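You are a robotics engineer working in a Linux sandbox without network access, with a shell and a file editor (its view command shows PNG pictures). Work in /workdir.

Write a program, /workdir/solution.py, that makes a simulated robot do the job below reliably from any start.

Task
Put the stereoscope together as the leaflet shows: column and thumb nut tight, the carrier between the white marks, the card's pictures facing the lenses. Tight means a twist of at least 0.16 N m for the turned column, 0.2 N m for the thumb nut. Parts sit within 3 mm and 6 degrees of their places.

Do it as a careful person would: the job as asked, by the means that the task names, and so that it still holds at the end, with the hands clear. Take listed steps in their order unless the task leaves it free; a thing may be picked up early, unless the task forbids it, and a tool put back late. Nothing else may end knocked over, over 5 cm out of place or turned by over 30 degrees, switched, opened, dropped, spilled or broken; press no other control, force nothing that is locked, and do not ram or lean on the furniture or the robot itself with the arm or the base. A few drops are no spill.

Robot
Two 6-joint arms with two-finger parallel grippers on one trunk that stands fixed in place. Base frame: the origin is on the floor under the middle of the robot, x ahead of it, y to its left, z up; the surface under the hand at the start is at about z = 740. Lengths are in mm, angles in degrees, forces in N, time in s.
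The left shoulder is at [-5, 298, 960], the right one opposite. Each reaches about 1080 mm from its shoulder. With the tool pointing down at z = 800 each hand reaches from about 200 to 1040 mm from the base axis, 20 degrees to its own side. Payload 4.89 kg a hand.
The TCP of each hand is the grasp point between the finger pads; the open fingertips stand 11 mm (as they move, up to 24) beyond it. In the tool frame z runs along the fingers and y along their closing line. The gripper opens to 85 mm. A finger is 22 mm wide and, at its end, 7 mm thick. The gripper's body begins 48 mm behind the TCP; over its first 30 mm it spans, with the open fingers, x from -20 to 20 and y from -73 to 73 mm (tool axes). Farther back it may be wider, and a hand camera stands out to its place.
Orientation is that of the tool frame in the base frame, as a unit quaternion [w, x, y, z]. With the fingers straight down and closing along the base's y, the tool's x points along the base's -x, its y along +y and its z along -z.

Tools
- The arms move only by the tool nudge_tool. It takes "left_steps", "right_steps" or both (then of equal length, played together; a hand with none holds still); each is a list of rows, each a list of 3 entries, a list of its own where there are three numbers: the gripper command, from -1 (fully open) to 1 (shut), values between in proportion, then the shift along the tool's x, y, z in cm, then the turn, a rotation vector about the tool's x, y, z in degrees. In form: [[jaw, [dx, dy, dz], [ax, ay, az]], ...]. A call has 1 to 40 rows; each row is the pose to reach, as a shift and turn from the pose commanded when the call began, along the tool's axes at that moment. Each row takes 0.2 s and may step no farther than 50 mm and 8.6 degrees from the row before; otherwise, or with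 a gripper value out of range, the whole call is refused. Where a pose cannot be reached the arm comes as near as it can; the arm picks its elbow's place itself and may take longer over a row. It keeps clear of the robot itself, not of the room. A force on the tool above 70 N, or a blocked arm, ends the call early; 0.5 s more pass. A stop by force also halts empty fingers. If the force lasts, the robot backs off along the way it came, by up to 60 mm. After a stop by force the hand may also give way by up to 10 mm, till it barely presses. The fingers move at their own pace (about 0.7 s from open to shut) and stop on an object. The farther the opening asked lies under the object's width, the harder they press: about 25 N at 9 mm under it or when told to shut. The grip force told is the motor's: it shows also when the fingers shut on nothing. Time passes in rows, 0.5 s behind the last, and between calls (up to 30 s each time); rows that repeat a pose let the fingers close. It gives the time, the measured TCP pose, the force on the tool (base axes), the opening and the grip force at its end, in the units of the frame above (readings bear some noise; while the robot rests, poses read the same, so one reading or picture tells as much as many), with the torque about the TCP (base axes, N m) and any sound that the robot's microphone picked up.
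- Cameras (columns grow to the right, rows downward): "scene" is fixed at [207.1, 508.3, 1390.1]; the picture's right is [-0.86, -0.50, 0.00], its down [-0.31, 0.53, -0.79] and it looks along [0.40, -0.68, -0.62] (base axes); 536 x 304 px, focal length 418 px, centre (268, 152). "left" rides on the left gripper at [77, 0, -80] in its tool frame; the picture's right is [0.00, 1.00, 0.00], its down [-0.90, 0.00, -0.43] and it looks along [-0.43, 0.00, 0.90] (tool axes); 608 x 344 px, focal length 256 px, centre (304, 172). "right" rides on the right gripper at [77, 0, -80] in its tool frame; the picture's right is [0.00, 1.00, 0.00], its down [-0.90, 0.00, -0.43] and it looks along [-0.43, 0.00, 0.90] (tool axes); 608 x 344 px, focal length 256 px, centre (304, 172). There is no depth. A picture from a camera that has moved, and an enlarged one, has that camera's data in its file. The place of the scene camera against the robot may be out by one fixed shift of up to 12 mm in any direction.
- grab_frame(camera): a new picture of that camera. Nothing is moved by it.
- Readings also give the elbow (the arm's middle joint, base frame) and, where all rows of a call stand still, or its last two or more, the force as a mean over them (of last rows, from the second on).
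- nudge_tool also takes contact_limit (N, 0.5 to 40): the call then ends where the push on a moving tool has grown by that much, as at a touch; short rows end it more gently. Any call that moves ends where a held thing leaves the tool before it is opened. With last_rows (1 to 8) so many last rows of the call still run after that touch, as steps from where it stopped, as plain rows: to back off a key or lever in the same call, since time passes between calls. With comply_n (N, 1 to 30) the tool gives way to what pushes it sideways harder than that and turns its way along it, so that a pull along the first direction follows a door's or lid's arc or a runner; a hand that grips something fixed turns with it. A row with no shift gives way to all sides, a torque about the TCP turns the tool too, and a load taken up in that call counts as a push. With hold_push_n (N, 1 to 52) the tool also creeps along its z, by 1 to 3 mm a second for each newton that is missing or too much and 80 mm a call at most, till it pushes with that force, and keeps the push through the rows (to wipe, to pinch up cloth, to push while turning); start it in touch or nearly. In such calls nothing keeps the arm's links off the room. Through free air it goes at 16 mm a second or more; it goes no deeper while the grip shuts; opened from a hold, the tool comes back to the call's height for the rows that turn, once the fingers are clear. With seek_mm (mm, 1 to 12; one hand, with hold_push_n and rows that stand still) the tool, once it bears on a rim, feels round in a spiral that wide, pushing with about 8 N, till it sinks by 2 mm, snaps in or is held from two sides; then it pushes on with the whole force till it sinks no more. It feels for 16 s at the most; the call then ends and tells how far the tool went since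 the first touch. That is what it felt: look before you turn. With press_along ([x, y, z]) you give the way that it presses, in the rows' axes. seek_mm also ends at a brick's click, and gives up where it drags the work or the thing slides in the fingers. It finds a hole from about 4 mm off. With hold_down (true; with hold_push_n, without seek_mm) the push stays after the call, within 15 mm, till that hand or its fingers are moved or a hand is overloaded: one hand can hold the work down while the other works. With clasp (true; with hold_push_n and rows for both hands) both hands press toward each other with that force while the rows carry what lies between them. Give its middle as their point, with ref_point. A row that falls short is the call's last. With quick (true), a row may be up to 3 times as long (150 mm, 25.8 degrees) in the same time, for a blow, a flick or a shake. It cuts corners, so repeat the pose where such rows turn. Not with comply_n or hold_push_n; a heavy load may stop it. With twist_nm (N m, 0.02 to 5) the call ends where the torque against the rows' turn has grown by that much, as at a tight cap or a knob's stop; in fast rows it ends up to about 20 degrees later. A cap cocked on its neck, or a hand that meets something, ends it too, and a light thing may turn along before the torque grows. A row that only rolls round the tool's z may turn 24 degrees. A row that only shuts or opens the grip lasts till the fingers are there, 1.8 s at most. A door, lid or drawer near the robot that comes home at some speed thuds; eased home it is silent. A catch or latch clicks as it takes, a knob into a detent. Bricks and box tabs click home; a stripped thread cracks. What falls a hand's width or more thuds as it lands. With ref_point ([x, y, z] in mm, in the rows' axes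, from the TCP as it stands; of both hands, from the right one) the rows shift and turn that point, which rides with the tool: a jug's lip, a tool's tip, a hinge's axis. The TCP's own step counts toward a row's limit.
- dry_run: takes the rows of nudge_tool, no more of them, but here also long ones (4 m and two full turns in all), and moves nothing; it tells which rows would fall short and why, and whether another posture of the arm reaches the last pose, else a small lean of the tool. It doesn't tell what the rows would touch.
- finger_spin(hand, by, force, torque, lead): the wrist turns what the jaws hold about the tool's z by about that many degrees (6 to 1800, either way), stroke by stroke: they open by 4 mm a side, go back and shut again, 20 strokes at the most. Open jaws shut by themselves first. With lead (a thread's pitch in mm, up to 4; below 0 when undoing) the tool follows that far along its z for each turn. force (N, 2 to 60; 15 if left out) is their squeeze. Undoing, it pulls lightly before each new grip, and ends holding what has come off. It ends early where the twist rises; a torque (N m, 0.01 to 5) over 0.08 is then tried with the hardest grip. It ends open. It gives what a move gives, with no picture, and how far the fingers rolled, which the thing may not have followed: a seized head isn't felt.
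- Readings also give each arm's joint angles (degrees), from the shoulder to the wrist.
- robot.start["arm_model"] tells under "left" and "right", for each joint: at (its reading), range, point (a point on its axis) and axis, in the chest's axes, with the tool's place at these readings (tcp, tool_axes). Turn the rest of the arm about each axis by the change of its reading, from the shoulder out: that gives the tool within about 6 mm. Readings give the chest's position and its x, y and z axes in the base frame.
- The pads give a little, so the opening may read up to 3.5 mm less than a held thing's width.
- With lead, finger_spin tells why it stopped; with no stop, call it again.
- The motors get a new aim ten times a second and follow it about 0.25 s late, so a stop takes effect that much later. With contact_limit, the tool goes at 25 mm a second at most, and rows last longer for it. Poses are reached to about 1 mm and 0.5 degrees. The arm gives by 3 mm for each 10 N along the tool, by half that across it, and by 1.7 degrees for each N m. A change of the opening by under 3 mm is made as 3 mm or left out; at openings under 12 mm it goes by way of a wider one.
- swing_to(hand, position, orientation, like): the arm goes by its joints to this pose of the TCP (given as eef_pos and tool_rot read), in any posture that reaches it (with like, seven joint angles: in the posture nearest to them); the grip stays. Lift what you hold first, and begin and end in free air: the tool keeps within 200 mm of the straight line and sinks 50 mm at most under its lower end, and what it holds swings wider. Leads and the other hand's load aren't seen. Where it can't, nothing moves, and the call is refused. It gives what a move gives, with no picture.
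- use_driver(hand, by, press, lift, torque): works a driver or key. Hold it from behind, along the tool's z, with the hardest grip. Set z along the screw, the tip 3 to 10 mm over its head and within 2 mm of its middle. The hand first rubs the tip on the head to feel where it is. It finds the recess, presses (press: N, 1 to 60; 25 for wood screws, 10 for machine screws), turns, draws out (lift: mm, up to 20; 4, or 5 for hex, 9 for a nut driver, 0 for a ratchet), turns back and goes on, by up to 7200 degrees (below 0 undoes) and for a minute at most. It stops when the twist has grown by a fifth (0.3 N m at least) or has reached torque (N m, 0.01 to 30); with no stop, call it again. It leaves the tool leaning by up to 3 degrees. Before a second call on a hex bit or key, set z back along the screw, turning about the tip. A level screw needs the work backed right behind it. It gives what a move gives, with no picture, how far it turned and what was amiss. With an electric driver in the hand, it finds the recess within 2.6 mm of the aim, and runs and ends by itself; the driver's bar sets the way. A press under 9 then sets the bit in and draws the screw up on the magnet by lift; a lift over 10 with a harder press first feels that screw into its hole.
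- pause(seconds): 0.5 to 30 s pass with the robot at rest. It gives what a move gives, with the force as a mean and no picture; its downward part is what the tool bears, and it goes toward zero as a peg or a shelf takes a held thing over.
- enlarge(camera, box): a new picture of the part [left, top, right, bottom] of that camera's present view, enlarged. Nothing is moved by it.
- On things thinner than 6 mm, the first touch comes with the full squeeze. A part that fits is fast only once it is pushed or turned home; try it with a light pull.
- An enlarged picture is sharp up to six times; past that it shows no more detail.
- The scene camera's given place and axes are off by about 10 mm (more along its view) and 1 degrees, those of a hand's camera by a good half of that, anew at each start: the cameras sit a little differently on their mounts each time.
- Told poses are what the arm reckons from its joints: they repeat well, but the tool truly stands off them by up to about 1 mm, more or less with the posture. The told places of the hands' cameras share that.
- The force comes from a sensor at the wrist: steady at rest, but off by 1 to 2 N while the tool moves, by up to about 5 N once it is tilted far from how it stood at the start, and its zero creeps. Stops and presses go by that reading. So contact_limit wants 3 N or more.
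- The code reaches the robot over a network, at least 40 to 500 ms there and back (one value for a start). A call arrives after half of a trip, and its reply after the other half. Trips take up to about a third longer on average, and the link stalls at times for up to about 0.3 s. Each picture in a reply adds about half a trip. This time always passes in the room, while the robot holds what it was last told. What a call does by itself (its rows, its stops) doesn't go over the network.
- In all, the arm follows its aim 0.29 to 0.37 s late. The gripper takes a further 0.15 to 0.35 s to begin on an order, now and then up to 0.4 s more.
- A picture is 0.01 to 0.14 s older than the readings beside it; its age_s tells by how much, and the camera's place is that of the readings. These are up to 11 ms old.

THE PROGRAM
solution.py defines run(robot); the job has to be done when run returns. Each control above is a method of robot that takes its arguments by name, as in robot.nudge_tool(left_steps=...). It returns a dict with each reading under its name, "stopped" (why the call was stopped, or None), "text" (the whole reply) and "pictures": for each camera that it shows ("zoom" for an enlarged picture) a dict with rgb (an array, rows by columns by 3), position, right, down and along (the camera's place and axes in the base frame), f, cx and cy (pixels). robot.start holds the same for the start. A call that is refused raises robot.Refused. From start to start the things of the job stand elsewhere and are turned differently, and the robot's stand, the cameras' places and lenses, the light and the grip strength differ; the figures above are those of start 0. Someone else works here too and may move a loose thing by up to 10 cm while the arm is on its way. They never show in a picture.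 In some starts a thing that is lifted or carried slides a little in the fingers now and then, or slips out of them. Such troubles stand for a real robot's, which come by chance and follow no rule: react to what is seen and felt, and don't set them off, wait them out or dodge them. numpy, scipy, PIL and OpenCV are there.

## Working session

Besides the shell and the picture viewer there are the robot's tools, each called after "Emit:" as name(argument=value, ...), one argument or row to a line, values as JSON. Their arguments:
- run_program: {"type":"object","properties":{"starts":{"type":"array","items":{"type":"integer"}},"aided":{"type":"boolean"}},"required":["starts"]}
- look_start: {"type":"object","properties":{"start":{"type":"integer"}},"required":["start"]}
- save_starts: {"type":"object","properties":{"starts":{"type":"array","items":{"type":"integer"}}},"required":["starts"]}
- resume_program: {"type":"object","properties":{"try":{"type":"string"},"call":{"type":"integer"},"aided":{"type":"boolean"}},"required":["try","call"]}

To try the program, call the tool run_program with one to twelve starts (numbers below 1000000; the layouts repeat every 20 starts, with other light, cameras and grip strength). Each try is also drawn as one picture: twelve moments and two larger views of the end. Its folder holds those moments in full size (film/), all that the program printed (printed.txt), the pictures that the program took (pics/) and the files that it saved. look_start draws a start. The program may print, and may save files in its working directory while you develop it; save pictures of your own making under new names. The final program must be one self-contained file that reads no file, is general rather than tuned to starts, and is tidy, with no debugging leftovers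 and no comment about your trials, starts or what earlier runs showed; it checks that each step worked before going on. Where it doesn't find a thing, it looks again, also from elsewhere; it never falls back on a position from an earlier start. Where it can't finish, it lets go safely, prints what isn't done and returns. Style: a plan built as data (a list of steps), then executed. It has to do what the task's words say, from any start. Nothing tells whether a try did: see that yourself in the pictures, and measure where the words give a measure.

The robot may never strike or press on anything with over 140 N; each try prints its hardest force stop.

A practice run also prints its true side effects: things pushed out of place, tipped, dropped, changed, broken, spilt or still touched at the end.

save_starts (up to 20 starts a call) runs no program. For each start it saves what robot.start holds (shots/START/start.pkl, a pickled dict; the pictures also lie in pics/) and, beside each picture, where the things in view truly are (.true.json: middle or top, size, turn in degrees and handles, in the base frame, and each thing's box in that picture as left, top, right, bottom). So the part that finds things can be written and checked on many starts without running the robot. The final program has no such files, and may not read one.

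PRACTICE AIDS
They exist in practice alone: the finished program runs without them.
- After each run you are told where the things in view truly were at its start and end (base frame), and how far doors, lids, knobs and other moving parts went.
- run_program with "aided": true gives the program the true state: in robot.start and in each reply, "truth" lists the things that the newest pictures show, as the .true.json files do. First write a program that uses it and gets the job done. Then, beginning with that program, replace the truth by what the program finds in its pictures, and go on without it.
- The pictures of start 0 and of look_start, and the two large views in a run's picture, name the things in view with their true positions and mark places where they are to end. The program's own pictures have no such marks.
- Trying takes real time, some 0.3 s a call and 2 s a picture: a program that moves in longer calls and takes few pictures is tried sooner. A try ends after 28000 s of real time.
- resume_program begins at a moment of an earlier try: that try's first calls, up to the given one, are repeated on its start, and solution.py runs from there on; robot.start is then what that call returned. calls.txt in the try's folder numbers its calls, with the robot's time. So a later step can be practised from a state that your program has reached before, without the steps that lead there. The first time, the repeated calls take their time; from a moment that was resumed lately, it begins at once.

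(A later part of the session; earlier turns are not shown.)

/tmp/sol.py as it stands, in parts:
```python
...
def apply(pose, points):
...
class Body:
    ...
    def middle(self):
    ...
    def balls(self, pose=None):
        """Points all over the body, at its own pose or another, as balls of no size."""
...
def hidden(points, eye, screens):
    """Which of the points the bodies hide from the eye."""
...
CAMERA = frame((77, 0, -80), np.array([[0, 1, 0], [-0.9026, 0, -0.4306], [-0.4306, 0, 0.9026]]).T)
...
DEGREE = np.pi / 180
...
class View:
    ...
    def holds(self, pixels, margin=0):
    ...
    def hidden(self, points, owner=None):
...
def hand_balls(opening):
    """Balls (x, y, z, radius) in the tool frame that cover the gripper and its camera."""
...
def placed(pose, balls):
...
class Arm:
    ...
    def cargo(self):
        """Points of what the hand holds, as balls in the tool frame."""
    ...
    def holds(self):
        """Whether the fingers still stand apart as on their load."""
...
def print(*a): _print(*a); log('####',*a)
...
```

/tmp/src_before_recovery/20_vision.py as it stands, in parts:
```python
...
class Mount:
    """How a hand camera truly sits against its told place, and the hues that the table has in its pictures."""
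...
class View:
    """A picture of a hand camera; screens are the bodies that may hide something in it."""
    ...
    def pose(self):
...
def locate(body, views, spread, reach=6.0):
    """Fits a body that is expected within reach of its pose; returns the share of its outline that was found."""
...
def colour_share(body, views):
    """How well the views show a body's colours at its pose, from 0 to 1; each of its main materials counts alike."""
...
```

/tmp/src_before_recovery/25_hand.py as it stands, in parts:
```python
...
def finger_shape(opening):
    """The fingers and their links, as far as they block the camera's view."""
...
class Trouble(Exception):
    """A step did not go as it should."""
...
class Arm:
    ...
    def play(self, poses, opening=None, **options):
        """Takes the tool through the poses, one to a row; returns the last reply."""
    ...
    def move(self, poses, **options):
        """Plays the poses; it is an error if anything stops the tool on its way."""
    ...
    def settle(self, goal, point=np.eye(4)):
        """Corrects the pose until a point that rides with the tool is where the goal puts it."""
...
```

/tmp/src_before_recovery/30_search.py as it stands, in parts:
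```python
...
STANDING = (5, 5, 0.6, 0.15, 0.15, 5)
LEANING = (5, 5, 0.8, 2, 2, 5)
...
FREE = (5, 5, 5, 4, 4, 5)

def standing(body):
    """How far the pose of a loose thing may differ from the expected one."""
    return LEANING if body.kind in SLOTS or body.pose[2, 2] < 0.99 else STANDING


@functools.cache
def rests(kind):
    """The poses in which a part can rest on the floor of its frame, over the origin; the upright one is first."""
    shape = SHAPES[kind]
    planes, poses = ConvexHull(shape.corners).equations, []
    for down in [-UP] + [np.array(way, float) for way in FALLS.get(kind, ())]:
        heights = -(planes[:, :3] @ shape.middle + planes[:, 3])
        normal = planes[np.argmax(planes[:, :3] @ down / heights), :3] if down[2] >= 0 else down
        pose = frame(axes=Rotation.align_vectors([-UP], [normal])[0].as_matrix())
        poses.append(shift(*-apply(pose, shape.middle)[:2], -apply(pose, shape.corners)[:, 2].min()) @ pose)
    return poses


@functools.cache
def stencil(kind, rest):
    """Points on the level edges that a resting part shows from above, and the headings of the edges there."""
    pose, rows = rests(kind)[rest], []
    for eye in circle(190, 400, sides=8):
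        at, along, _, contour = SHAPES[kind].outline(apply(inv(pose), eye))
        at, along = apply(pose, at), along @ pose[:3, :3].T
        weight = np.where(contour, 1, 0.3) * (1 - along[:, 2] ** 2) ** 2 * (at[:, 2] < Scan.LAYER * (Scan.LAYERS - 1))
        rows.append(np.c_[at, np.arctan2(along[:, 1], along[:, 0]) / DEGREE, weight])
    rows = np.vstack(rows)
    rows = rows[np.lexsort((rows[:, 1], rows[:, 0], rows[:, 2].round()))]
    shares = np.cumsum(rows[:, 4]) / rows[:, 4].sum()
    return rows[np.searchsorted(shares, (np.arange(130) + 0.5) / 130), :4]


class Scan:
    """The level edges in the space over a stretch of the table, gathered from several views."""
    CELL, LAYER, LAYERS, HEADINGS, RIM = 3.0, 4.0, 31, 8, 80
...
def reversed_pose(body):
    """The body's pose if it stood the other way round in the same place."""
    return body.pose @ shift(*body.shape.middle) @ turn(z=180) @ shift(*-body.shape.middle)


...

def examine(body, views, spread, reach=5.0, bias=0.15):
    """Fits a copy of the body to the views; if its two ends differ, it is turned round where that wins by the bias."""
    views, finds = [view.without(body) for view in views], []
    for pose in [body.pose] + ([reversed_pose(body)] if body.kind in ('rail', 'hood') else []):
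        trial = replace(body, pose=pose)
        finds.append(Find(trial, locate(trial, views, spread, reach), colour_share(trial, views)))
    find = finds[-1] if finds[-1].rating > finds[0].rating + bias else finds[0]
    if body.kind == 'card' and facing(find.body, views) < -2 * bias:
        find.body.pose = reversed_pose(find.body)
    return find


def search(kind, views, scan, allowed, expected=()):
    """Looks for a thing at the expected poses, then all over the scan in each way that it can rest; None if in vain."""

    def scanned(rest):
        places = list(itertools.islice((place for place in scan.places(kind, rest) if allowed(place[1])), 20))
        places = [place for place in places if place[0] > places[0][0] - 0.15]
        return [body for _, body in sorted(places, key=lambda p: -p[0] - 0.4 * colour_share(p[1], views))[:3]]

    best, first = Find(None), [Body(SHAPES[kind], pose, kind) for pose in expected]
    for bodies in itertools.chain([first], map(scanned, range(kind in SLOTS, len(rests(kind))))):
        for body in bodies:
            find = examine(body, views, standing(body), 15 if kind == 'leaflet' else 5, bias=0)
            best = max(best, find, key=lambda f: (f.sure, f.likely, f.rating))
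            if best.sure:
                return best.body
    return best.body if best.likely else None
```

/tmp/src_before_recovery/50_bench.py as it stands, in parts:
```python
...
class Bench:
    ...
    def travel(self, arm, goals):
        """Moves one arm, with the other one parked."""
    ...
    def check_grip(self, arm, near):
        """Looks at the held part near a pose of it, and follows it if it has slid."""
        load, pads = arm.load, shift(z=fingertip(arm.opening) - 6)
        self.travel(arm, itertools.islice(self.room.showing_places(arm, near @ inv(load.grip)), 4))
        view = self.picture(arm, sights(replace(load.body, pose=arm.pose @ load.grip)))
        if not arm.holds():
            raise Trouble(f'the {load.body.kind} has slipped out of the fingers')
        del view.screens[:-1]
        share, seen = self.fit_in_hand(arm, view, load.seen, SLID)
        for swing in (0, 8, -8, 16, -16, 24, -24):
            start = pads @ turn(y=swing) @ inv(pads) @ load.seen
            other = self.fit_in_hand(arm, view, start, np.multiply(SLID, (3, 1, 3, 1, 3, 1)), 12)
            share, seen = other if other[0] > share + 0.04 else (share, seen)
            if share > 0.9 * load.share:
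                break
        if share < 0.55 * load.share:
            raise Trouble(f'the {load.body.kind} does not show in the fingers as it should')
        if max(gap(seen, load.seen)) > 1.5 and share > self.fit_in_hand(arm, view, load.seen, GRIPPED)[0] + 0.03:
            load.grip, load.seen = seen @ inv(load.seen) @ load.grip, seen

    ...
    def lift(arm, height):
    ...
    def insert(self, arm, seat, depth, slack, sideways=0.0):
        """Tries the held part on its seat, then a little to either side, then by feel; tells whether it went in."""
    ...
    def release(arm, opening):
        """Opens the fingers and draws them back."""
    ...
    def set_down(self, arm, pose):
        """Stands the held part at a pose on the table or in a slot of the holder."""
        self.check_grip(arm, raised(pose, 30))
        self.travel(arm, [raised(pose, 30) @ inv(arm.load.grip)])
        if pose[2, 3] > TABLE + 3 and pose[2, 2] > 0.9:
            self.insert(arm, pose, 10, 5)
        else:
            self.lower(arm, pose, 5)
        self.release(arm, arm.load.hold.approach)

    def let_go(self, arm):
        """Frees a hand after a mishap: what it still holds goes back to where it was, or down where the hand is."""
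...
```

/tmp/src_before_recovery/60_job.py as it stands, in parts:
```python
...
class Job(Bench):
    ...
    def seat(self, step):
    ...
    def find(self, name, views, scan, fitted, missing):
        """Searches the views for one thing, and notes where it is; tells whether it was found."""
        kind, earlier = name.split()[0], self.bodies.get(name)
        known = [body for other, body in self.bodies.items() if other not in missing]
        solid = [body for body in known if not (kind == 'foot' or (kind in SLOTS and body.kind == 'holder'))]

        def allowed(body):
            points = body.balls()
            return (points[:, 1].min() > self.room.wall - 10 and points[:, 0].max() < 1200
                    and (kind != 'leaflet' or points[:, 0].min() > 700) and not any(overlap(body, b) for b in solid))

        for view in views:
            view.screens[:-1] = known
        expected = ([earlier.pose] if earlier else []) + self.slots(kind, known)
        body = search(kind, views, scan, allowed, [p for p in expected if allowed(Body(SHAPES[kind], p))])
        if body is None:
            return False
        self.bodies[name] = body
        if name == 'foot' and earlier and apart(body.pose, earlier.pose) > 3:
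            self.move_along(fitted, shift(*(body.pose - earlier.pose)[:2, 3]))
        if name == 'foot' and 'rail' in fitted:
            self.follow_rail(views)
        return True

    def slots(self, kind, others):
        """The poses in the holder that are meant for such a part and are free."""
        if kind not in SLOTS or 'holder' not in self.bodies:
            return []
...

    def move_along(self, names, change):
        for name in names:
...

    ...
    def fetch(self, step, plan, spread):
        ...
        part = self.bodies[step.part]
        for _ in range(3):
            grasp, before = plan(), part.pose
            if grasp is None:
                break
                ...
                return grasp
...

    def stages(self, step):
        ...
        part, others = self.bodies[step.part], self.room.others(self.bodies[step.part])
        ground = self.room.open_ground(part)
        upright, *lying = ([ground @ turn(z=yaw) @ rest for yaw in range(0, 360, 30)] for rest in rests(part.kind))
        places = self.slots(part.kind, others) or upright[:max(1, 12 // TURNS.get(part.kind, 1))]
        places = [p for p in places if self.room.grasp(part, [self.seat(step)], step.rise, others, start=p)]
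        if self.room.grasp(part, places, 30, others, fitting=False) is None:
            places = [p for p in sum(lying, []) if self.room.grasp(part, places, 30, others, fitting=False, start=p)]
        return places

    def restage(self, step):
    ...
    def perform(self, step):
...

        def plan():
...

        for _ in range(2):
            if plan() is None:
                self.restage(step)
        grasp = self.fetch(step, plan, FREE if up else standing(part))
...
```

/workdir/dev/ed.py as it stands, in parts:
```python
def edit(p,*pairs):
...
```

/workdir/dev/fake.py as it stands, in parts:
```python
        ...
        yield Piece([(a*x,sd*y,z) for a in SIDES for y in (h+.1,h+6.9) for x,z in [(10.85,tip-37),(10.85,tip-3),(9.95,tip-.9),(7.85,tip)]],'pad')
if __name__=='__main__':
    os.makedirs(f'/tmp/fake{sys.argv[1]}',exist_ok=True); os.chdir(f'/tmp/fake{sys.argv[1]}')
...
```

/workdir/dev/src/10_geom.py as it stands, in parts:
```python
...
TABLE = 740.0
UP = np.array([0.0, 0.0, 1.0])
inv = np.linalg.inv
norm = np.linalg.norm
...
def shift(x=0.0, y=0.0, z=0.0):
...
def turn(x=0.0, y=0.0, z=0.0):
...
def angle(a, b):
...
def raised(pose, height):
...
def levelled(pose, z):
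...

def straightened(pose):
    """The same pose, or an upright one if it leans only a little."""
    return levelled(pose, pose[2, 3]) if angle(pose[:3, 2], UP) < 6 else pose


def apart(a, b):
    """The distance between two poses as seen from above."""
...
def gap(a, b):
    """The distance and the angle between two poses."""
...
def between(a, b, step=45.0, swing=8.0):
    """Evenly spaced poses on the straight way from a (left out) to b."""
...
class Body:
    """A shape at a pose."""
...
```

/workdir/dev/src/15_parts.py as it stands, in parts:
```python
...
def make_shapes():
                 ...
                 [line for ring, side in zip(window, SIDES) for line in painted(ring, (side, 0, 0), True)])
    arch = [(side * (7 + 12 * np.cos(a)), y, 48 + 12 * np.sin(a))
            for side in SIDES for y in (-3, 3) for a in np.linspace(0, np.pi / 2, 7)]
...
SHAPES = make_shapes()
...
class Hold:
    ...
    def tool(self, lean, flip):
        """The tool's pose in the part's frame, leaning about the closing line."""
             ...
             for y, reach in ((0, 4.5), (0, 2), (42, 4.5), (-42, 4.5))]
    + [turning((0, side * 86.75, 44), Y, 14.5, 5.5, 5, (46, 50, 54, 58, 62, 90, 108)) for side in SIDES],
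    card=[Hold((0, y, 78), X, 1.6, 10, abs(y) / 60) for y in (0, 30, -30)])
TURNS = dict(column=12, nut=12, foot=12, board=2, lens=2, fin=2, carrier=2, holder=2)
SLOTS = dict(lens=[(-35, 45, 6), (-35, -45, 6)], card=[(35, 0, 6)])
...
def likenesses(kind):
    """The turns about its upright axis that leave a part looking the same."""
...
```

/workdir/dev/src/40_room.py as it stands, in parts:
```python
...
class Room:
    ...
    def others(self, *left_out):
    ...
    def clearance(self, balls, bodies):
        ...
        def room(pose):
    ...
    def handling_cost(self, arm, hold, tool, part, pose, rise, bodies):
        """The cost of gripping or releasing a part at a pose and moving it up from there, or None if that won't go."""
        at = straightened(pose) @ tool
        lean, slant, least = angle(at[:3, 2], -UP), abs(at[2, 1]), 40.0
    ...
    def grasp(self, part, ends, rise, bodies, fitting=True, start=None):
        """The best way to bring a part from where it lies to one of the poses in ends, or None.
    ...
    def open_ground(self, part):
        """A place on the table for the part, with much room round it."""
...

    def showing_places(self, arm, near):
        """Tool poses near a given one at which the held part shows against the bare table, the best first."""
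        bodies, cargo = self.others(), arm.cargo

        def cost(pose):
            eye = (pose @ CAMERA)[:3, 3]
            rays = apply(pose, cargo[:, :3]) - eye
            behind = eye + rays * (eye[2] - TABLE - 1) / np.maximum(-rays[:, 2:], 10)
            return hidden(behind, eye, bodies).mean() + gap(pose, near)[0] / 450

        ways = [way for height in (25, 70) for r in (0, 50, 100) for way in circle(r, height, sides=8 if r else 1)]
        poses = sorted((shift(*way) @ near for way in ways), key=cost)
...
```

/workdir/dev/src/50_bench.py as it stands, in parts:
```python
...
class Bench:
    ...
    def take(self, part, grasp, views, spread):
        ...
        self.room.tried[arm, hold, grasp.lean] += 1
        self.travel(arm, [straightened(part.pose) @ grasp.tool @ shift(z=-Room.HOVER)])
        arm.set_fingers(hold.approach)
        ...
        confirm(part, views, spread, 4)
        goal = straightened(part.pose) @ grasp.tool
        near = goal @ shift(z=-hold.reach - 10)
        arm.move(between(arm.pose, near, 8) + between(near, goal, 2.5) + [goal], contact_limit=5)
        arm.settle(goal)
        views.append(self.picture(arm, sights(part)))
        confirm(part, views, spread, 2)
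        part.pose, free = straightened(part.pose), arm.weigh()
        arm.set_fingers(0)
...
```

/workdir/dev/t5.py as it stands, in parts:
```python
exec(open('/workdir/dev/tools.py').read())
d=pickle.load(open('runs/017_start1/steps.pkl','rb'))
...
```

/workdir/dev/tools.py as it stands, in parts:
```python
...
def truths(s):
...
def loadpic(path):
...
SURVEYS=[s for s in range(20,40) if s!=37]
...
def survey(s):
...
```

```bash
cd /workdir; cat > /tmp/ed4.py <<'EOF'
exec(open('/workdir/dev/ed.py').read())
edit('15_parts.py','Y, 14.5, 5.5, 5,','Y, 14.5, 4, 5,',
'''    arch = [(side''','''    lens.skin_materials[(abs(lens.skin[:, 0]) > 2.9) & (norm(lens.skin[:, 1:] - (0, 19), axis=1) < 12.8)] = 'glass'
    arch = [(side''')
edit('10_geom.py','''def straightened(pose):
    """The same pose, or an upright one if it leans only a little."""
    return levelled(pose, pose[2, 3]) if angle(pose[:3, 2], UP) < 6 else pose


''','')
edit('30_search.py','''def standing(body):
    """How far the pose of a loose thing may differ from the expected one."""
    return LEANING if body.kind in SLOTS or body.pose[2, 2] < 0.99 else STANDING


''','',
'''@functools.cache
def stencil(''','''@functools.cache
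def floors(kind):
    """Where the floor lies in a part's frame, for each way in which it can rest."""
    return np.array([likeness @ inv(rest) for rest in rests(kind) for likeness in likenesses(kind)])


def floor_under(kind, pose):
    """The most level of the floors on which a part could rest at a pose."""
    return pose @ floors(kind)[np.argmax(floors(kind)[:, :3, 2] @ pose[2, :3])]


def is_askew(kind, pose):
    return angle(floor_under(kind, pose)[:3, 2], UP) > 6


def straightened(kind, pose):
    """A part's pose, made a resting one if it leans only a little against that."""
    floor = floor_under(kind, pose)
    return pose if is_askew(kind, pose) else levelled(floor, floor[2, 3]) @ inv(floor) @ pose


def standing(body):
    """How far the pose of a loose thing may differ from the expected one."""
    if is_askew(body.kind, body.pose):
        return FREE
    return LEANING if body.kind in SLOTS or body.pose[2, 2] < 0.99 else STANDING


@functools.cache
def stencil(''')
edit('40_room.py','at = straightened(pose) @ tool','at = straightened(part.kind, pose) @ tool')
edit('50_bench.py','[straightened(part.pose) @ grasp.tool @','[straightened(part.kind, part.pose) @ grasp.tool @',
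'goal = straightened(part.pose) @','goal = straightened(part.kind, part.pose) @',
'part.pose, free = straightened(part.pose)','part.pose, free = straightened(part.kind, part.pose)',
'''        arm.move(between(arm.pose, near, 8) + between(near, goal, 2.5) + [goal], contact_limit=5)
        arm.settle(goal)
''','''        if arm.play(between(arm.pose, near, 8) + between(near, goal, 2.5) + [goal], contact_limit=5)['stopped']:
            if gap(arm.pose, goal)[0] > 3:
                raise Trouble(f'the fingers met something on their way round the {part.kind}')
            goal = raised(goal, max(0.0, arm.pose[2, 3] - goal[2, 3]) + 1.2)
        arm.settle(goal)
''')
EOF
python3 /tmp/ed4.py; cat dev/tools.py | head -60; ls runs/028_start41/pics | head; ls runs; grep -n "nut" runs/028_start41/log.txt | grep -v call | head -20
```

```text
import glob,pickle,json,sys,os
from PIL import Image
src=''.join(open(f).read() for f in sorted(glob.glob('/workdir/dev/src/[0-9]*.py')))
exec(compile(src,'/workdir/dev/_all.py','exec')); open('/workdir/dev/_all.py','w').write(src)
np.set_printoptions(precision=2,suppress=True,linewidth=170)
def overlay(view,bodies,up=1,label=''):
    im=(255*(view.rgb/255.)**0.7).astype(np.uint8); im=cv2.resize(im,None,fx=up,fy=up,interpolation=cv2.INTER_CUBIC) if up!=1 else im.copy()
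    for b in bodies:
        t=Trace(view,b,1.0)
        if not t.count: continue
        m,tr=t.match(np.zeros(t.count),max(.5,1/t.scale))
        for p,w in zip(t.pixels,tr/t.weight):
            cv2.circle(im,tuple(int(round(v*16)) for v in (p+.5)*up-.5),12,(0,255,0) if w>.4 else (255,0,255),-1,cv2.LINE_AA,4)
    cv2.putText(im,label,(3,14),0,0.5,(255,255,0),1)
    return im
def montage(ims,nc,out='/workdir/dev/t.png'):
    H=max(i.shape[0] for i in ims); W=max(i.shape[1] for i in ims)
    nr=(len(ims)+nc-1)//nc; o=np.zeros((nr*H,nc*W,3),np.uint8)
    for k,i in enumerate(ims): o[k//nc*H:k//nc*H+i.shape[0],k%nc*W:k%nc*W+i.shape[1]]=i
    Image.fromarray(o).save(out)
NAMES={'iron foot':'foot','slide rail':'rail','eye hood':'hood','lens board':'board','framed lens':'lens','dividing fin':'fin','card carrier':'carrier','stereo card':'card','turned column':'column','thumb nut':'nut','slotted holder':'holder'}
def truebody(t):
    k=NAMES[t['name']]; s=SHAPES[k]
    T=shift(*t['centre'])@turn(z=t['yaw']+(90 if k=='holder' else 0))
    if t['tilt']>45 and k=='column': T=T@turn(y=t['tilt'])
    return Body(s,T@shift(*-s.middle),kind=k)
def truths(s):
    T={}
    for c in ('scene','right','left'):
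        for t in json.load(open(f'/workdir/shots/{s%20}/pics/000_{c}.true.json'))['things']:
            if t['name'] in NAMES: T[(t['name'],tuple(t['centre']))]=t
    out={}
    for k in sorted(T,reverse=True):
        b=truebody(T[k]); out[b.kind if b.kind not in out else b.kind+'2']=b
    return out
def loadpic(path):
    d=json.load(open(path+'.json')); d['rgb']=np.array(Image.open(path+'.png').convert('RGB')); return d
def survey_dir(s): return sorted(glob.glob(f'/workdir/runs/*_start{s}/survey.pkl'))[-1].rsplit('/',1)[0]
def pad_guesses(s,mount):
    d=survey_dir(s); side,tool,op70,m=pickle.load(open(d+'/tcps.pkl','rb'))[0]; out=[]
    for op,f in zip((op70-40,op70),sorted(glob.glob(d+'/pics/*_zoom.png'))):
        v=View(loadpic(f[:-4]),tool[:3,3],mount).from_tool(); out.append(Guess(Body(pad_shape(op),np.eye(4)),[v],(0.02,0.05,0.05,0.02,0.02,0.02)))
    return out
SURVEYS=[s for s in range(20,40) if s!=37]
NAMES['leaflet']='leaflet'
def truebody(t):
    k=NAMES[t['name']]; s=SHAPES[k]
    T=shift(*t['centre'])@turn(z=t['yaw']+(90 if k in('holder','leaflet') else 0))
    if t['tilt']>45 and k=='column': T=T@turn(y=t['tilt'])
    return Body(s,T@shift(*-s.middle),kind=k)
def survey(s):
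    d=pickle.load(open(survey_dir(s)+'/survey.pkl','rb')); m=Mount(); m.pose=pickle.load(open('/workdir/dev/mounts.pkl','rb'))[s]
    V=[View(p,p['tcp'],m) for p in d['pics']]
    for v,p in zip(V,d['pics']): v.screens=[Body(finger_shape(round(p['opening'])),v.tool)]
    return V,d
000_left.json
000_left.png
000_right.json
000_right.png
000_scene.json
000_scene.png
005_zoom.json
005_zoom.png
007_zoom.json
007_zoom.png
002_start1
003_start0
004_start0
005_start0
006_start0
007_start0
007_start1
008_start1
009_start1
010_start1
011_start1
012_start1
013_start1
014_start1
015_start1
016_start1
017_start1
018_start1
019_start1
020_start1
021_start20
021_start21
021_start22
021_start23
021_start24
021_start25
021_start26
021_start27
021_start28
021_start29
022_start30
022_start31
022_start32
022_start33
022_start34
022_start35
022_start36
022_start37
022_start38
022_start39
023_start41
024_start42
025_start42
026_start42
027_start47
028_start41
029_start41
20:  examine nut n=8 e=0.69 c=0.55 d=[-1.  -1.8 -0.5  0.  -0.   0.1] at=[ 529.5 -300.5  739.5] yaw=-14.9 tilt=0.0 ERR=[-4.5  1.5 -0.5] T-98/0
111:  examine#18 nut n=1 e=0.85 c=0.73 d=[ 0.2 -1.1 -0.  -0.   0.  -1. ] at=[ 532.7 -301.9  738.8] yaw=-15.9 tilt=0.0 ERR=[-1.3  0.1 -1.2] T-98/0
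114:  confirm#19 nut n=2 0.87 last=0.89 d=[ 0.4  0.5  0.8 -0.   0.  -1.3] at=[ 533.3 -301.6  739.7] yaw=-17.2 tilt=0.0 ERR=[-0.7  0.4 -0.3] T-98/0
118:  confirm#20 nut n=3 0.89 last=0.88 d=[-0.  -0.1  0.1 -0.   0.  -1.3] at=[ 533.2 -301.6  739.8] yaw=-18.5 tilt=0.0 ERR=[-0.8  0.4 -0.2] T-98/0
129:  grip#21 nut share=0.88/0.90 change=[-0.  0.  0.  0.  0.  0.] seen-grip=[ 1.  -0.1 -0.9  0.  -0.8 -0. ] TRUE-in-tool=[ 0.2  0.3 20. ] est=[ 0.1  0.  20.3] T92/1 est172/0
174:  examine#23 nut n=1 e=0.91 c=0.54 d=[-0.3 -0.1 -0.2  0.   0.  -0.4] at=[ 571.9 -171.6  871.8] yaw=171.8 tilt=0.0 ERR=[-0.1  0.4 -0.2] T59/0
175:  examine#24 nut n=1 e=0.91 c=0.55 d=[-0.9 -0.6 -1.4 -0.3  0.8 -0.6] at=[ 572.6 -171.3  870.6] yaw=171.6 tilt=0.8 ERR=[ 0.5  0.6 -1.4] T59/0
176:  fits: nut True [-0.3 -0.1 -0.2  0.   0.  -0. ] 
```

```bash
cd /workdir; cat > dev/t7.py <<'EOF'
exec(open('/workdir/dev/tools.py').read())
import re
def runview(run,call):
    T=pickle.load(open(f'/workdir/runs/{run}/tcps.pkl','rb')); side,tool,op,mp,tab=T[call]; m=Mount(); m.pose,m.table=mp,tab
    f=glob.glob(f'/workdir/runs/{run}/pics/{call:03d}_*.png')[0]
    v=View(loadpic(f[:-4]),tool[:3,3],m); v.screens=[Body(finger_shape(round(op)),v.tool)]; return v
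def flip(b): return replace(b,pose=b.pose@shift(*b.shape.middle)@turn(x=180)@shift(*-b.shape.middle))
if __name__=='__main__':
  for run in ('023_start41','024_start42','025_start42','027_start47','028_start41'):
    try:
        st=pickle.load(open(glob.glob(f'/workdir/runs/{run}/state_*_nut.pkl')[0],'rb')); c0=st['count'][1]
    except IndexError: continue
    T=pickle.load(open(f'/workdir/runs/{run}/tcps.pkl','rb')); b=Body(SHAPES['nut'],st['bodies']['nut'][1],'nut')
    for c in [c for c in T if c>c0][2:5]:
        v=runview(run,c); out=[]
        for q in (replace(b),flip(b)):
            e=locate(q,[v],STANDING,8); out.append((round(e,2),round(colour_share(q,[v]),2)))
        print(run,c,out)
  for s in SURVEYS[:10]:
    V,d=survey(s); b=truths(s).get('nut')
    if b: print(s,[round(locate(q,V,STANDING,5),2) for q in (replace(b),flip(b))])
EOF
python3 dev/t7.py
```

```text
023_start41 93 [(0.11, 0.12), (0.1, 0.12)]
023_start41 96 [(0.03, 0.13), (0.04, 0.13)]
023_start41 98 [(0.18, 0.05), (0.17, 0.05)]Traceback (most recent call last):
  File "/workdir/dev/t7.py", line 15, in <module>
    v=runview(run,c); out=[]
  File "/workdir/dev/t7.py", line 5, in runview
    f=glob.glob(f'/workdir/runs/{run}/pics/{call:03d}_*.png')[0]
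      ~~~~~~~~~~~~~~~~~~~~~~~~~~~~~~~~~~~~~~~~~~~~~~~~~~~~~~~^^^
IndexError: list index out of range
```

```bash
cd /workdir; ls runs/024_start42 | head -30; ls runs/024_start42/pics | head -50 | tr '\n' ' '; python3 -c "
import pickle
print(list(pickle.load(open('runs/024_start42/tcps.pkl','rb'))))
print(list(pickle.load(open('runs/028_start41/tcps.pkl','rb'))))"; ls runs/028_start41/pics/*.png | tr '\n' ' ' | sed 's#runs/028_start41/pics/##g'
```

```text
calls.txt
film
film.png
fit001.jpg
fit002.jpg
fit003.jpg
fit004.jpg
fit005.jpg
fit006.jpg
fit007.jpg
fit008.jpg
fit009.jpg
fit010.jpg
fit011.jpg
fit012.jpg
fit013.jpg
fit014.jpg
fit015.jpg
fit016.jpg
fit017.jpg
fit018.jpg
fit019.jpg
fit020.jpg
fit021.jpg
fit022.jpg
fit023.jpg
fit024.jpg
fit025.jpg
fit026.jpg
fit027.jpg
000_left.json 000_left.png 000_right.json 000_right.png 000_scene.json 000_scene.png 005_zoom.json 005_zoom.png 007_zoom.json 007_zoom.png 010_right.json 010_right.png 012_right.json 012_right.png 015_right.json 015_right.png 017_right.json 017_right.png 019_right.json 019_right.png 022_right.json 022_right.png 024_right.json 024_right.png 027_right.json 027_right.png 030_zoom.json 030_zoom.png 032_zoom.json 032_zoom.png 035_zoom.json 035_zoom.png 037_zoom.json 037_zoom.png 041_zoom.json 041_zoom.png 044_zoom.json 044_zoom.png 046_zoom.json 046_zoom.png 050_zoom.json 050_zoom.png 052_zoom.json 052_zoom.png 076_zoom.json 076_zoom.png 079_zoom.json 079_zoom.png 081_zoom.json 081_zoom.png [4, 6, 8, 10, 12, 14, 16, 18, 20, 22, 24, 26, 28, 30, 33, 35, 37, 40, 42, 59, 61, 63, 65, 68, 74, 76, 78, 80, 82, 84, 86, 88, 90, 92, 94, 97, 99, 101, 104, 106, 111, 113, 115, 117, 120, 123, 125, 132, 134, 136, 138, 140, 142, 144, 146, 148, 150, 152, 155, 157, 159, 162, 169, 172, 174, 176, 180, 182, 272, 274, 276, 278, 280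, 282, 284, 286, 288, 290, 292, 295, 297, 299, 364, 366, 368, 370, 372, 374, 376, 378, 380, 382, 384, 387, 389, 391, 456, 458, 460, 462, 464, 466, 468, 470, 472, 474, 476, 479, 482, 484]
[4, 6, 9, 11, 13, 15, 17, 19, 21, 23, 25, 27, 30, 32, 35, 37, 40, 45, 47, 63, 65, 67, 69, 72, 75, 78, 82, 84, 89, 91, 93, 95, 98, 102, 105, 110, 112, 154, 156, 158, 160, 162, 164, 167, 169, 172, 176, 178, 185, 187, 189, 191, 194, 196, 199, 205, 207, 209, 211, 213, 215, 217, 219, 221, 223, 226, 228, 230, 232, 234, 236, 238, 240, 242, 244, 247, 249, 251, 253, 255, 257, 259, 261, 263, 265, 268, 270, 272, 274, 276, 278, 280, 282, 284, 286]
000_left.png 000_right.png 000_scene.png 005_zoom.png 007_zoom.png 011_right.png 013_right.png 016_right.png 018_right.png 020_right.png 023_right.png 025_right.png 028_right.png 031_zoom.png 033_zoom.png 037_zoom.png 040_zoom.png 043_zoom.png 046_zoom.png 049_zoom.png 056_zoom.png 059_zoom.png 081_zoom.png 084_zoom.png 086_zoom.png 088_zoom.png 092_zoom.png 095_zoom.png 099_zoom.png 103_zoom.png 106_zoom.png 111_zoom.png 114_zoom.png 116_zoom.png 118_zoom.png 121_zoom.png 126_zoom.png 129_zoom.png 135_zoom.png 137_zoom.png 184_zoom.png 186_zoom.png 188_zoom.png 190_zoom.png 193_zoom.png 195_zoom.png 198_zoom.png 200_zoom.png 203_zoom.png 208_zoom.png 210_zoom.png 217_zoom.png 220_zoom.png 222_zoom.png 224_zoom.png 227_zoom.png 229_zoom.png 232_zoom.png 239_right.png 241_right.png 243_right.png 245_right.png 247_right.png 249_right.png 252_right.png 254_right.png 257_zoom.png 259_zoom.png 262_right.png 264_right.png 266_right.png 268_right.png 270_right.png 272_right.png 274_right.png 277_right.png 279_zoom.png 281_zoom.png 284_right.png 287_right.png 289_right.png 291_right.png 293_right.png 295_right.png 297_right.png 299_right.png 302_zoom.png 304_zoom.png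 307_right.png 309_right.png 311_right.png 313_right.png 315_right.png 317_right.png 319_right.png 321_right.png 324_zoom.png 326_zoom.png 
```

```bash
cd /workdir; python3 - <<'EOF'
s=open('dev/t7.py').read()
s=s.replace("""f=glob.glob(f'/workdir/runs/{run}/pics/{call:03d}_*.png')[0]""","""f=sorted((f for f in glob.glob(f'/workdir/runs/{run}/pics/*.png') if '/000_' not in f),key=lambda f:int(f.rsplit('/',1)[1].split('_')[0]))[list(T).index(call)]""")
s=s.replace("[2:5]","[2:6]")
open('dev/t7.py','w').write(s)
EOF
python3 dev/t7.py
```

```text
023_start41 93 [(0.85, 0.64), (0.67, 0.68)]
023_start41 96 [(0.9, 0.6), (0.68, 0.63)]
023_start41 98 [(0.9, 0.54), (0.7, 0.52)]
023_start41 100 [(0.89, 0.48), (0.66, 0.49)]
024_start42 384 [(0.88, 0.08), (0.67, 0.11)]
024_start42 387 [(0.92, 0.62), (0.7, 0.57)]
024_start42 389 [(0.89, 0.56), (0.73, 0.51)]
024_start42 391 [(0.89, 0.45), (0.72, 0.42)]
027_start47 123 [(0.85, 0.62), (0.66, 0.65)]
027_start47 126 [(0.86, 0.56), (0.66, 0.6)]
027_start47 128 [(0.88, 0.6), (0.67, 0.6)]
027_start47 131 [(0.87, 0.57), (0.63, 0.58)]
028_start41 95 [(0.85, 0.66), (0.67, 0.68)]
028_start41 98 [(0.9, 0.61), (0.68, 0.61)]
028_start41 102 [(0.9, 0.54), (0.7, 0.52)]
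028_start41 105 [(0.89, 0.52), (0.66, 0.52)]
20 [0.72, 0.66]
21 [0.6, 0.55]
22 [0.71, 0.61]
23 [0.71, 0.57]
24 [0.71, 0.63]
25 [0.68, 0.59]
26 [0.65, 0.56]
27 [0.73, 0.65]
28 [0.7, 0.56]
29 [0.67, 0.6]
```

```bash
cd /workdir; cat > /tmp/ed5.py <<'EOF'
exec(open('/workdir/dev/ed.py').read())
edit('30_search.py','''    """The body's pose if it stood the other way round in the same place."""
    return body.pose @ shift(*body.shape.middle) @ turn(z=180) @ shift(*-body.shape.middle)
''','''    """The body's pose if it were the other way round in the same place."""
    over = turn(x=180) if body.kind in ('nut', 'lens') else turn(z=180)
    return body.pose @ shift(*body.shape.middle) @ over @ shift(*-body.shape.middle)
''',
'reach=5.0, bias=0.15):','reach=5.0, bias=0.1):',
'''    for pose in [body.pose] + ([reversed_pose(body)] if body.kind in ('rail', 'hood') else []):
''','''    mistakable = body.kind in ('rail', 'hood', 'nut') or (body.kind == 'lens' and body.pose[2, 2] < 0.5)
    for pose in [body.pose] + ([reversed_pose(body)] if mistakable else []):
''','< -2 * bias','< -3 * bias',
"range(kind in SLOTS, len(rests(kind)))","range(kind == 'card', len(rests(kind)))")
edit('60_job.py','''        places = self.slots(part.kind, others) or upright[:max(1, 12 // TURNS.get(part.kind, 1))]
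''','''        places = self.slots('card', others) if part.kind == 'card' else upright[:12 // TURNS.get(part.kind, 1)]
''','''        for _ in range(2):
            if plan() is None:
''','''        for _ in range(3):
            if plan() is None:
''')
edit('50_bench.py','''        for swing in (0, 8, -8, 16, -16, 24, -24):
            start = pads @ turn(y=swing) @ inv(pads) @ load.seen
''','''        for drop, swing in itertools.product((0, 18), (0, 8, -8, 16, -16, 24, -24)):
            start = shift(*-drop * arm.pose[2, :3]) @ pads @ turn(y=swing) @ inv(pads) @ load.seen
''',
'''        if pose[2, 3] > TABLE + 3 and pose[2, 2] > 0.9:
            self.insert(arm, pose, 10, 5)
''','''        if arm.load.body.kind in SLOTS and pose[2, 3] > TABLE + 3 and pose[2, 2] > 0.9:
            self.insert(arm, pose, 10, 5)
''')
EOF
python3 /tmp/ed5.py; sed -n '/def set_down/,/def screw/p' dev/src/50_bench.py; grep -n "thud\|left the\|####" runs/028_start41/log.txt runs/023_start41/log.txt | cut -c1-260
```

```text
    def set_down(self, arm, pose):
        """Stands the held part at a pose on the table or in a slot of the holder."""
        self.check_grip(arm, raised(pose, 30))
        self.travel(arm, [raised(pose, 30) @ inv(arm.load.grip)])
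        if arm.load.body.kind in SLOTS and pose[2, 3] > TABLE + 3 and pose[2, 2] > 0.9:
            self.insert(arm, pose, 10, 5)
        else:
            self.lower(arm, pose, 5)
        self.release(arm, arm.load.hold.approach)

    def let_go(self, arm):
        """Frees a hand after a mishap: what it still holds goes back to where it was, or down where the hand is."""
        try:
            if arm.load and arm.holds():
                self.lift(arm, max(5.0, min(70.0, TABLE + 230 - (arm.pose @ arm.load.grip)[2, 3])))
                self.set_down(arm, arm.load.origin)
                return
        except Trouble:
            if arm.load and arm.holds():
                floor = raised(arm.pose, TABLE - 3 - placed(arm.pose, arm.cargo)[:, 2].min())
                arm.play(between(arm.pose, floor, 4), contact_limit=4)
        arm.load = None
        if self.room.clearance(placed(arm.pose, hand_balls(round(arm.opening))), self.room.others()) < 20:
            self.release(arm, min(WIDEST, max(arm.aim, arm.opening + 12) if arm.aim < 1 else arm.aim))

    def screw(self, arm, seat, twist, rolls):
runs/028_start41/log.txt:230:    call202 t=446.1 r  {'quick': False} pos=[781.1, -107.8, 1055.7] F=[0.3, -0.7, 1.0] T=0.01 o=0.0 stopped in row 8 (right hand): the held thing left the tool; the commanded pose is now the ['heard: thud']
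runs/028_start41/log.txt:232:#### board: the right arm was stopped (stopped in row 8 (right hand): the held thing left the tool; the commanded pose is now the measured one)
runs/028_start41/log.txt:261:#### board: there is no way to take the board
runs/028_start41/log.txt:286:#### board: there is no way to take the board
runs/028_start41/log.txt:311:#### board: there is no way to take the board
runs/028_start41/log.txt:336:#### board: there is no way to take the board
runs/028_start41/log.txt:338:#### Not done: board, lens 1, lens 2, fin, carrier, card
runs/023_start41/log.txt:266:#### lens 1: the lens does not go in
runs/023_start41/log.txt:306:#### lens 1: the lens is not where it was
runs/023_start41/log.txt:461:#### card: the carrier is not where it was
runs/023_start41/log.txt:463:    call416 t=884.0 r  {'quick': False} pos=[837.9, -393.6, 899.5] F=[1.0, -0.3, 0.9] T=0.0 o=2.0  ['heard: thud']
runs/023_start41/log.txt:501:#### card: there is no way to take the card
runs/023_start41/log.txt:526:#### card: there is no way to take the card
runs/023_start41/log.txt:551:#### card: there is no way to take the card
runs/023_start41/log.txt:576:#### card: there is no way to take the card
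runs/023_start41/log.txt:580:#### Not done: card
```

```bash
cd /workdir; cat > /tmp/ed6.py <<'EOF'
exec(open('/workdir/dev/ed.py').read())
s=open('/workdir/dev/src/50_bench.py').read()
old=s[s.index('    def let_go'):s.index('    def screw')]
edit('50_bench.py',old,'''    def let_go(self, arm):
        """Frees a hand after a mishap. What it still holds goes back onto the table, by touch alone if need be."""
        if arm.load and arm.holds():
            place = origin = arm.load.origin
            if origin[2, 3] > TABLE + 70:
                place = min(self.room.stands(arm.load.body), key=lambda pose: gap(pose, origin)[1], default=origin)
            with contextlib.suppress(Trouble):
                self.lift(arm, max(5.0, min(70.0, TABLE + 230 - (arm.pose @ arm.load.grip)[2, 3])))
                return self.set_down(arm, place)
        if arm.load and arm.holds():
            with contextlib.suppress(Trouble):
                self.travel(arm, [raised(place, 60) @ inv(arm.load.grip)])
            floor = raised(arm.pose, TABLE - 3 - placed(arm.pose, arm.cargo)[:, 2].min())
            arm.play(between(arm.pose, floor, 4), contact_limit=4)
            return self.release(arm, arm.load.hold.approach)
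        arm.load = None
        if self.room.clearance(placed(arm.pose, hand_balls(round(arm.opening))), self.room.others()) < 20:
            self.release(arm, arm.opening + 12 if arm.aim < 1 < arm.opening else arm.aim)

''')
s=open('/workdir/dev/src/60_job.py').read()
old=s[s.index('    def slots'):s.index('    def move_along')]
edit('60_job.py',old,'','self.slots(kind, known)','self.room.slots(kind, known)',
'''        ground = self.room.open_ground(part)
        upright, *lying = ([ground @ turn(z=yaw) @ rest for yaw in range(0, 360, 30)] for rest in rests(part.kind))
        places = self.slots('card', others) if part.kind == 'card' else upright[:12 // TURNS.get(part.kind, 1)]
        places = [p for p in places if self.room.grasp(part, [self.seat(step)], step.rise, others, start=p)]
        if self.room.grasp(part, places, 30, others, fitting=False) is None:
            places = [p for p in sum(lying, []) if self.room.grasp(part, places, 30, others, fitting=False, start=p)]
        return places
''','''        places = [p for p in self.room.stands(part) if self.room.grasp(part, [self.seat(step)], step.rise, others, start=p)]
        ground = self.room.open_ground(part)
        lying = [ground @ turn(z=yaw) @ rest for rest in rests(part.kind)[1:] for yaw in range(0, 360, 45)]
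        for _ in range(2):
            if self.room.grasp(part, places, 30, others, fitting=False):
                break
            places = [p for p in lying if self.room.grasp(part, places, 30, others, fitting=False, start=p)]
        return places
''','''        for _ in range(3):
            if plan() is None:
''','''        for _ in range(4):
            if plan() is None:
''')
edit('40_room.py','''    def showing_places(''',old+'''    def stands(self, part):
        """Upright poses in which a part can be put aside."""
        if part.kind == 'card':
            return self.slots('card', self.others(part))
        ground = self.open_ground(part)
        return [ground @ turn(z=yaw) for yaw in range(0, 360 // TURNS.get(part.kind, 1), 30)]

    def showing_places(''',
'''        """Tool poses near a given one at which the held part shows against the bare table, the best first."""
''','''        """Tool poses near a given one at which the held part hangs over, and shows against, the bare table."""
''',
'''            eye = (pose @ CAMERA)[:3, 3]
            rays = apply(pose, cargo[:, :3]) - eye
            behind = eye + rays * (eye[2] - TABLE - 1) / np.maximum(-rays[:, 2:], 10)
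            return hidden(behind, eye, bodies).mean() + gap(pose, near)[0] / 450
''','''            points, total = apply(pose, cargo[:, :3]), gap(pose, near)[0] / 450
            for eye, weight in (((pose @ CAMERA)[:3, 3], 1.0), (raised(pose, 1000)[:3, 3], 0.4)):
                behind = eye + (points - eye) * (eye[2] - TABLE - 1) / np.maximum(eye[2] - points[:, 2:], 10)
                total += weight * hidden(behind, eye, bodies).mean()
            return total
''','for height in (25, 70) for r in (0, 50, 100)','for height in (15, 60) for r in (0, 50, 100)')
EOF
python3 /tmp/ed6.py; cat > dev/events.py <<'EOF'
def drop(kind,rest,x,y,yaw,skip=0):
    def e(s,side):
        p=s.held[side]
        if p is not None and p.kind==kind and p.pose[2,3]>800 and (kind not in('nut','column') or kind not in s.turned):
            G2={}; exec(compile(''.join(open(f).read() for f in sorted(glob.glob('/workdir/dev/src/[123]*.py'))),'x','exec'),G2)
            s.held[side]=None; s.open[side]=0.; p.pose=shift(x,y,740)@turn(z=yaw)@G2['rests'](kind)[rest]
            for d in range(0,400,10):
                for a in range(0,360,45):
                    p.pose=shift(x+d*np.cos(a*DEGREE),y+d*np.sin(a*DEGREE),740)@turn(z=yaw)@G2['rests'](kind)[rest]
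                    if all(b is p or b.clearance(p.balls())>15 for b in s.bodies): print('FAKE drop',kind,p.middle.round(),'call',s.calls); return 'the held thing left the tool'
    return e
EOF
python3 dev/mk.py -o /tmp/sol.py; (OMP_NUM_THREADS=1 timeout 560 python3 dev/fake.py 1 /tmp/sol.py "drop('nut',2,650,-300,10)" "drop('board',1,835,-136,30)" > /tmp/f1.txt 2>&1 &  OMP_NUM_THREADS=1 timeout 560 python3 dev/fake.py 4 /tmp/sol.py "drop('lens',1,650,-300,100)" "drop('fin',1,700,-136,200)" "drop('carrier',1,600,-236,80)" > /tmp/f4.txt 2>&1; wait); tail -n 20 /tmp/f1.txt /tmp/f4.txt
```

```text
==> /tmp/f1.txt <==
FAKE drop nut [ 650. -300.  747.] call 110
nut: the right arm was stopped (the held thing left the tool)
nut: there is no way to take the nut
nut: there is no way to take the nut
nut: there is no way to take the nut
nut: there is no way to take the nut
Not done: nut, hood, board, lens 1, lens 2, fin, carrier, card
FAKE END 1 placed 2 sim 364 calls 196 pics 77 cpu 194 []

==> /tmp/f4.txt <==
FAKE drop lens [ 650. -300.  743.] call 199
lens 1: the right arm was stopped (the held thing left the tool)
lens 1: there is no way to take the lens
lens 1: there is no way to take the lens
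lens 1: there is no way to take the lens
lens 1: there is no way to take the lens
Not done: lens 1, lens 2, fin, carrier, card
FAKE END 4 placed 5 sim 542 calls 285 pics 106 cpu 115 []
```

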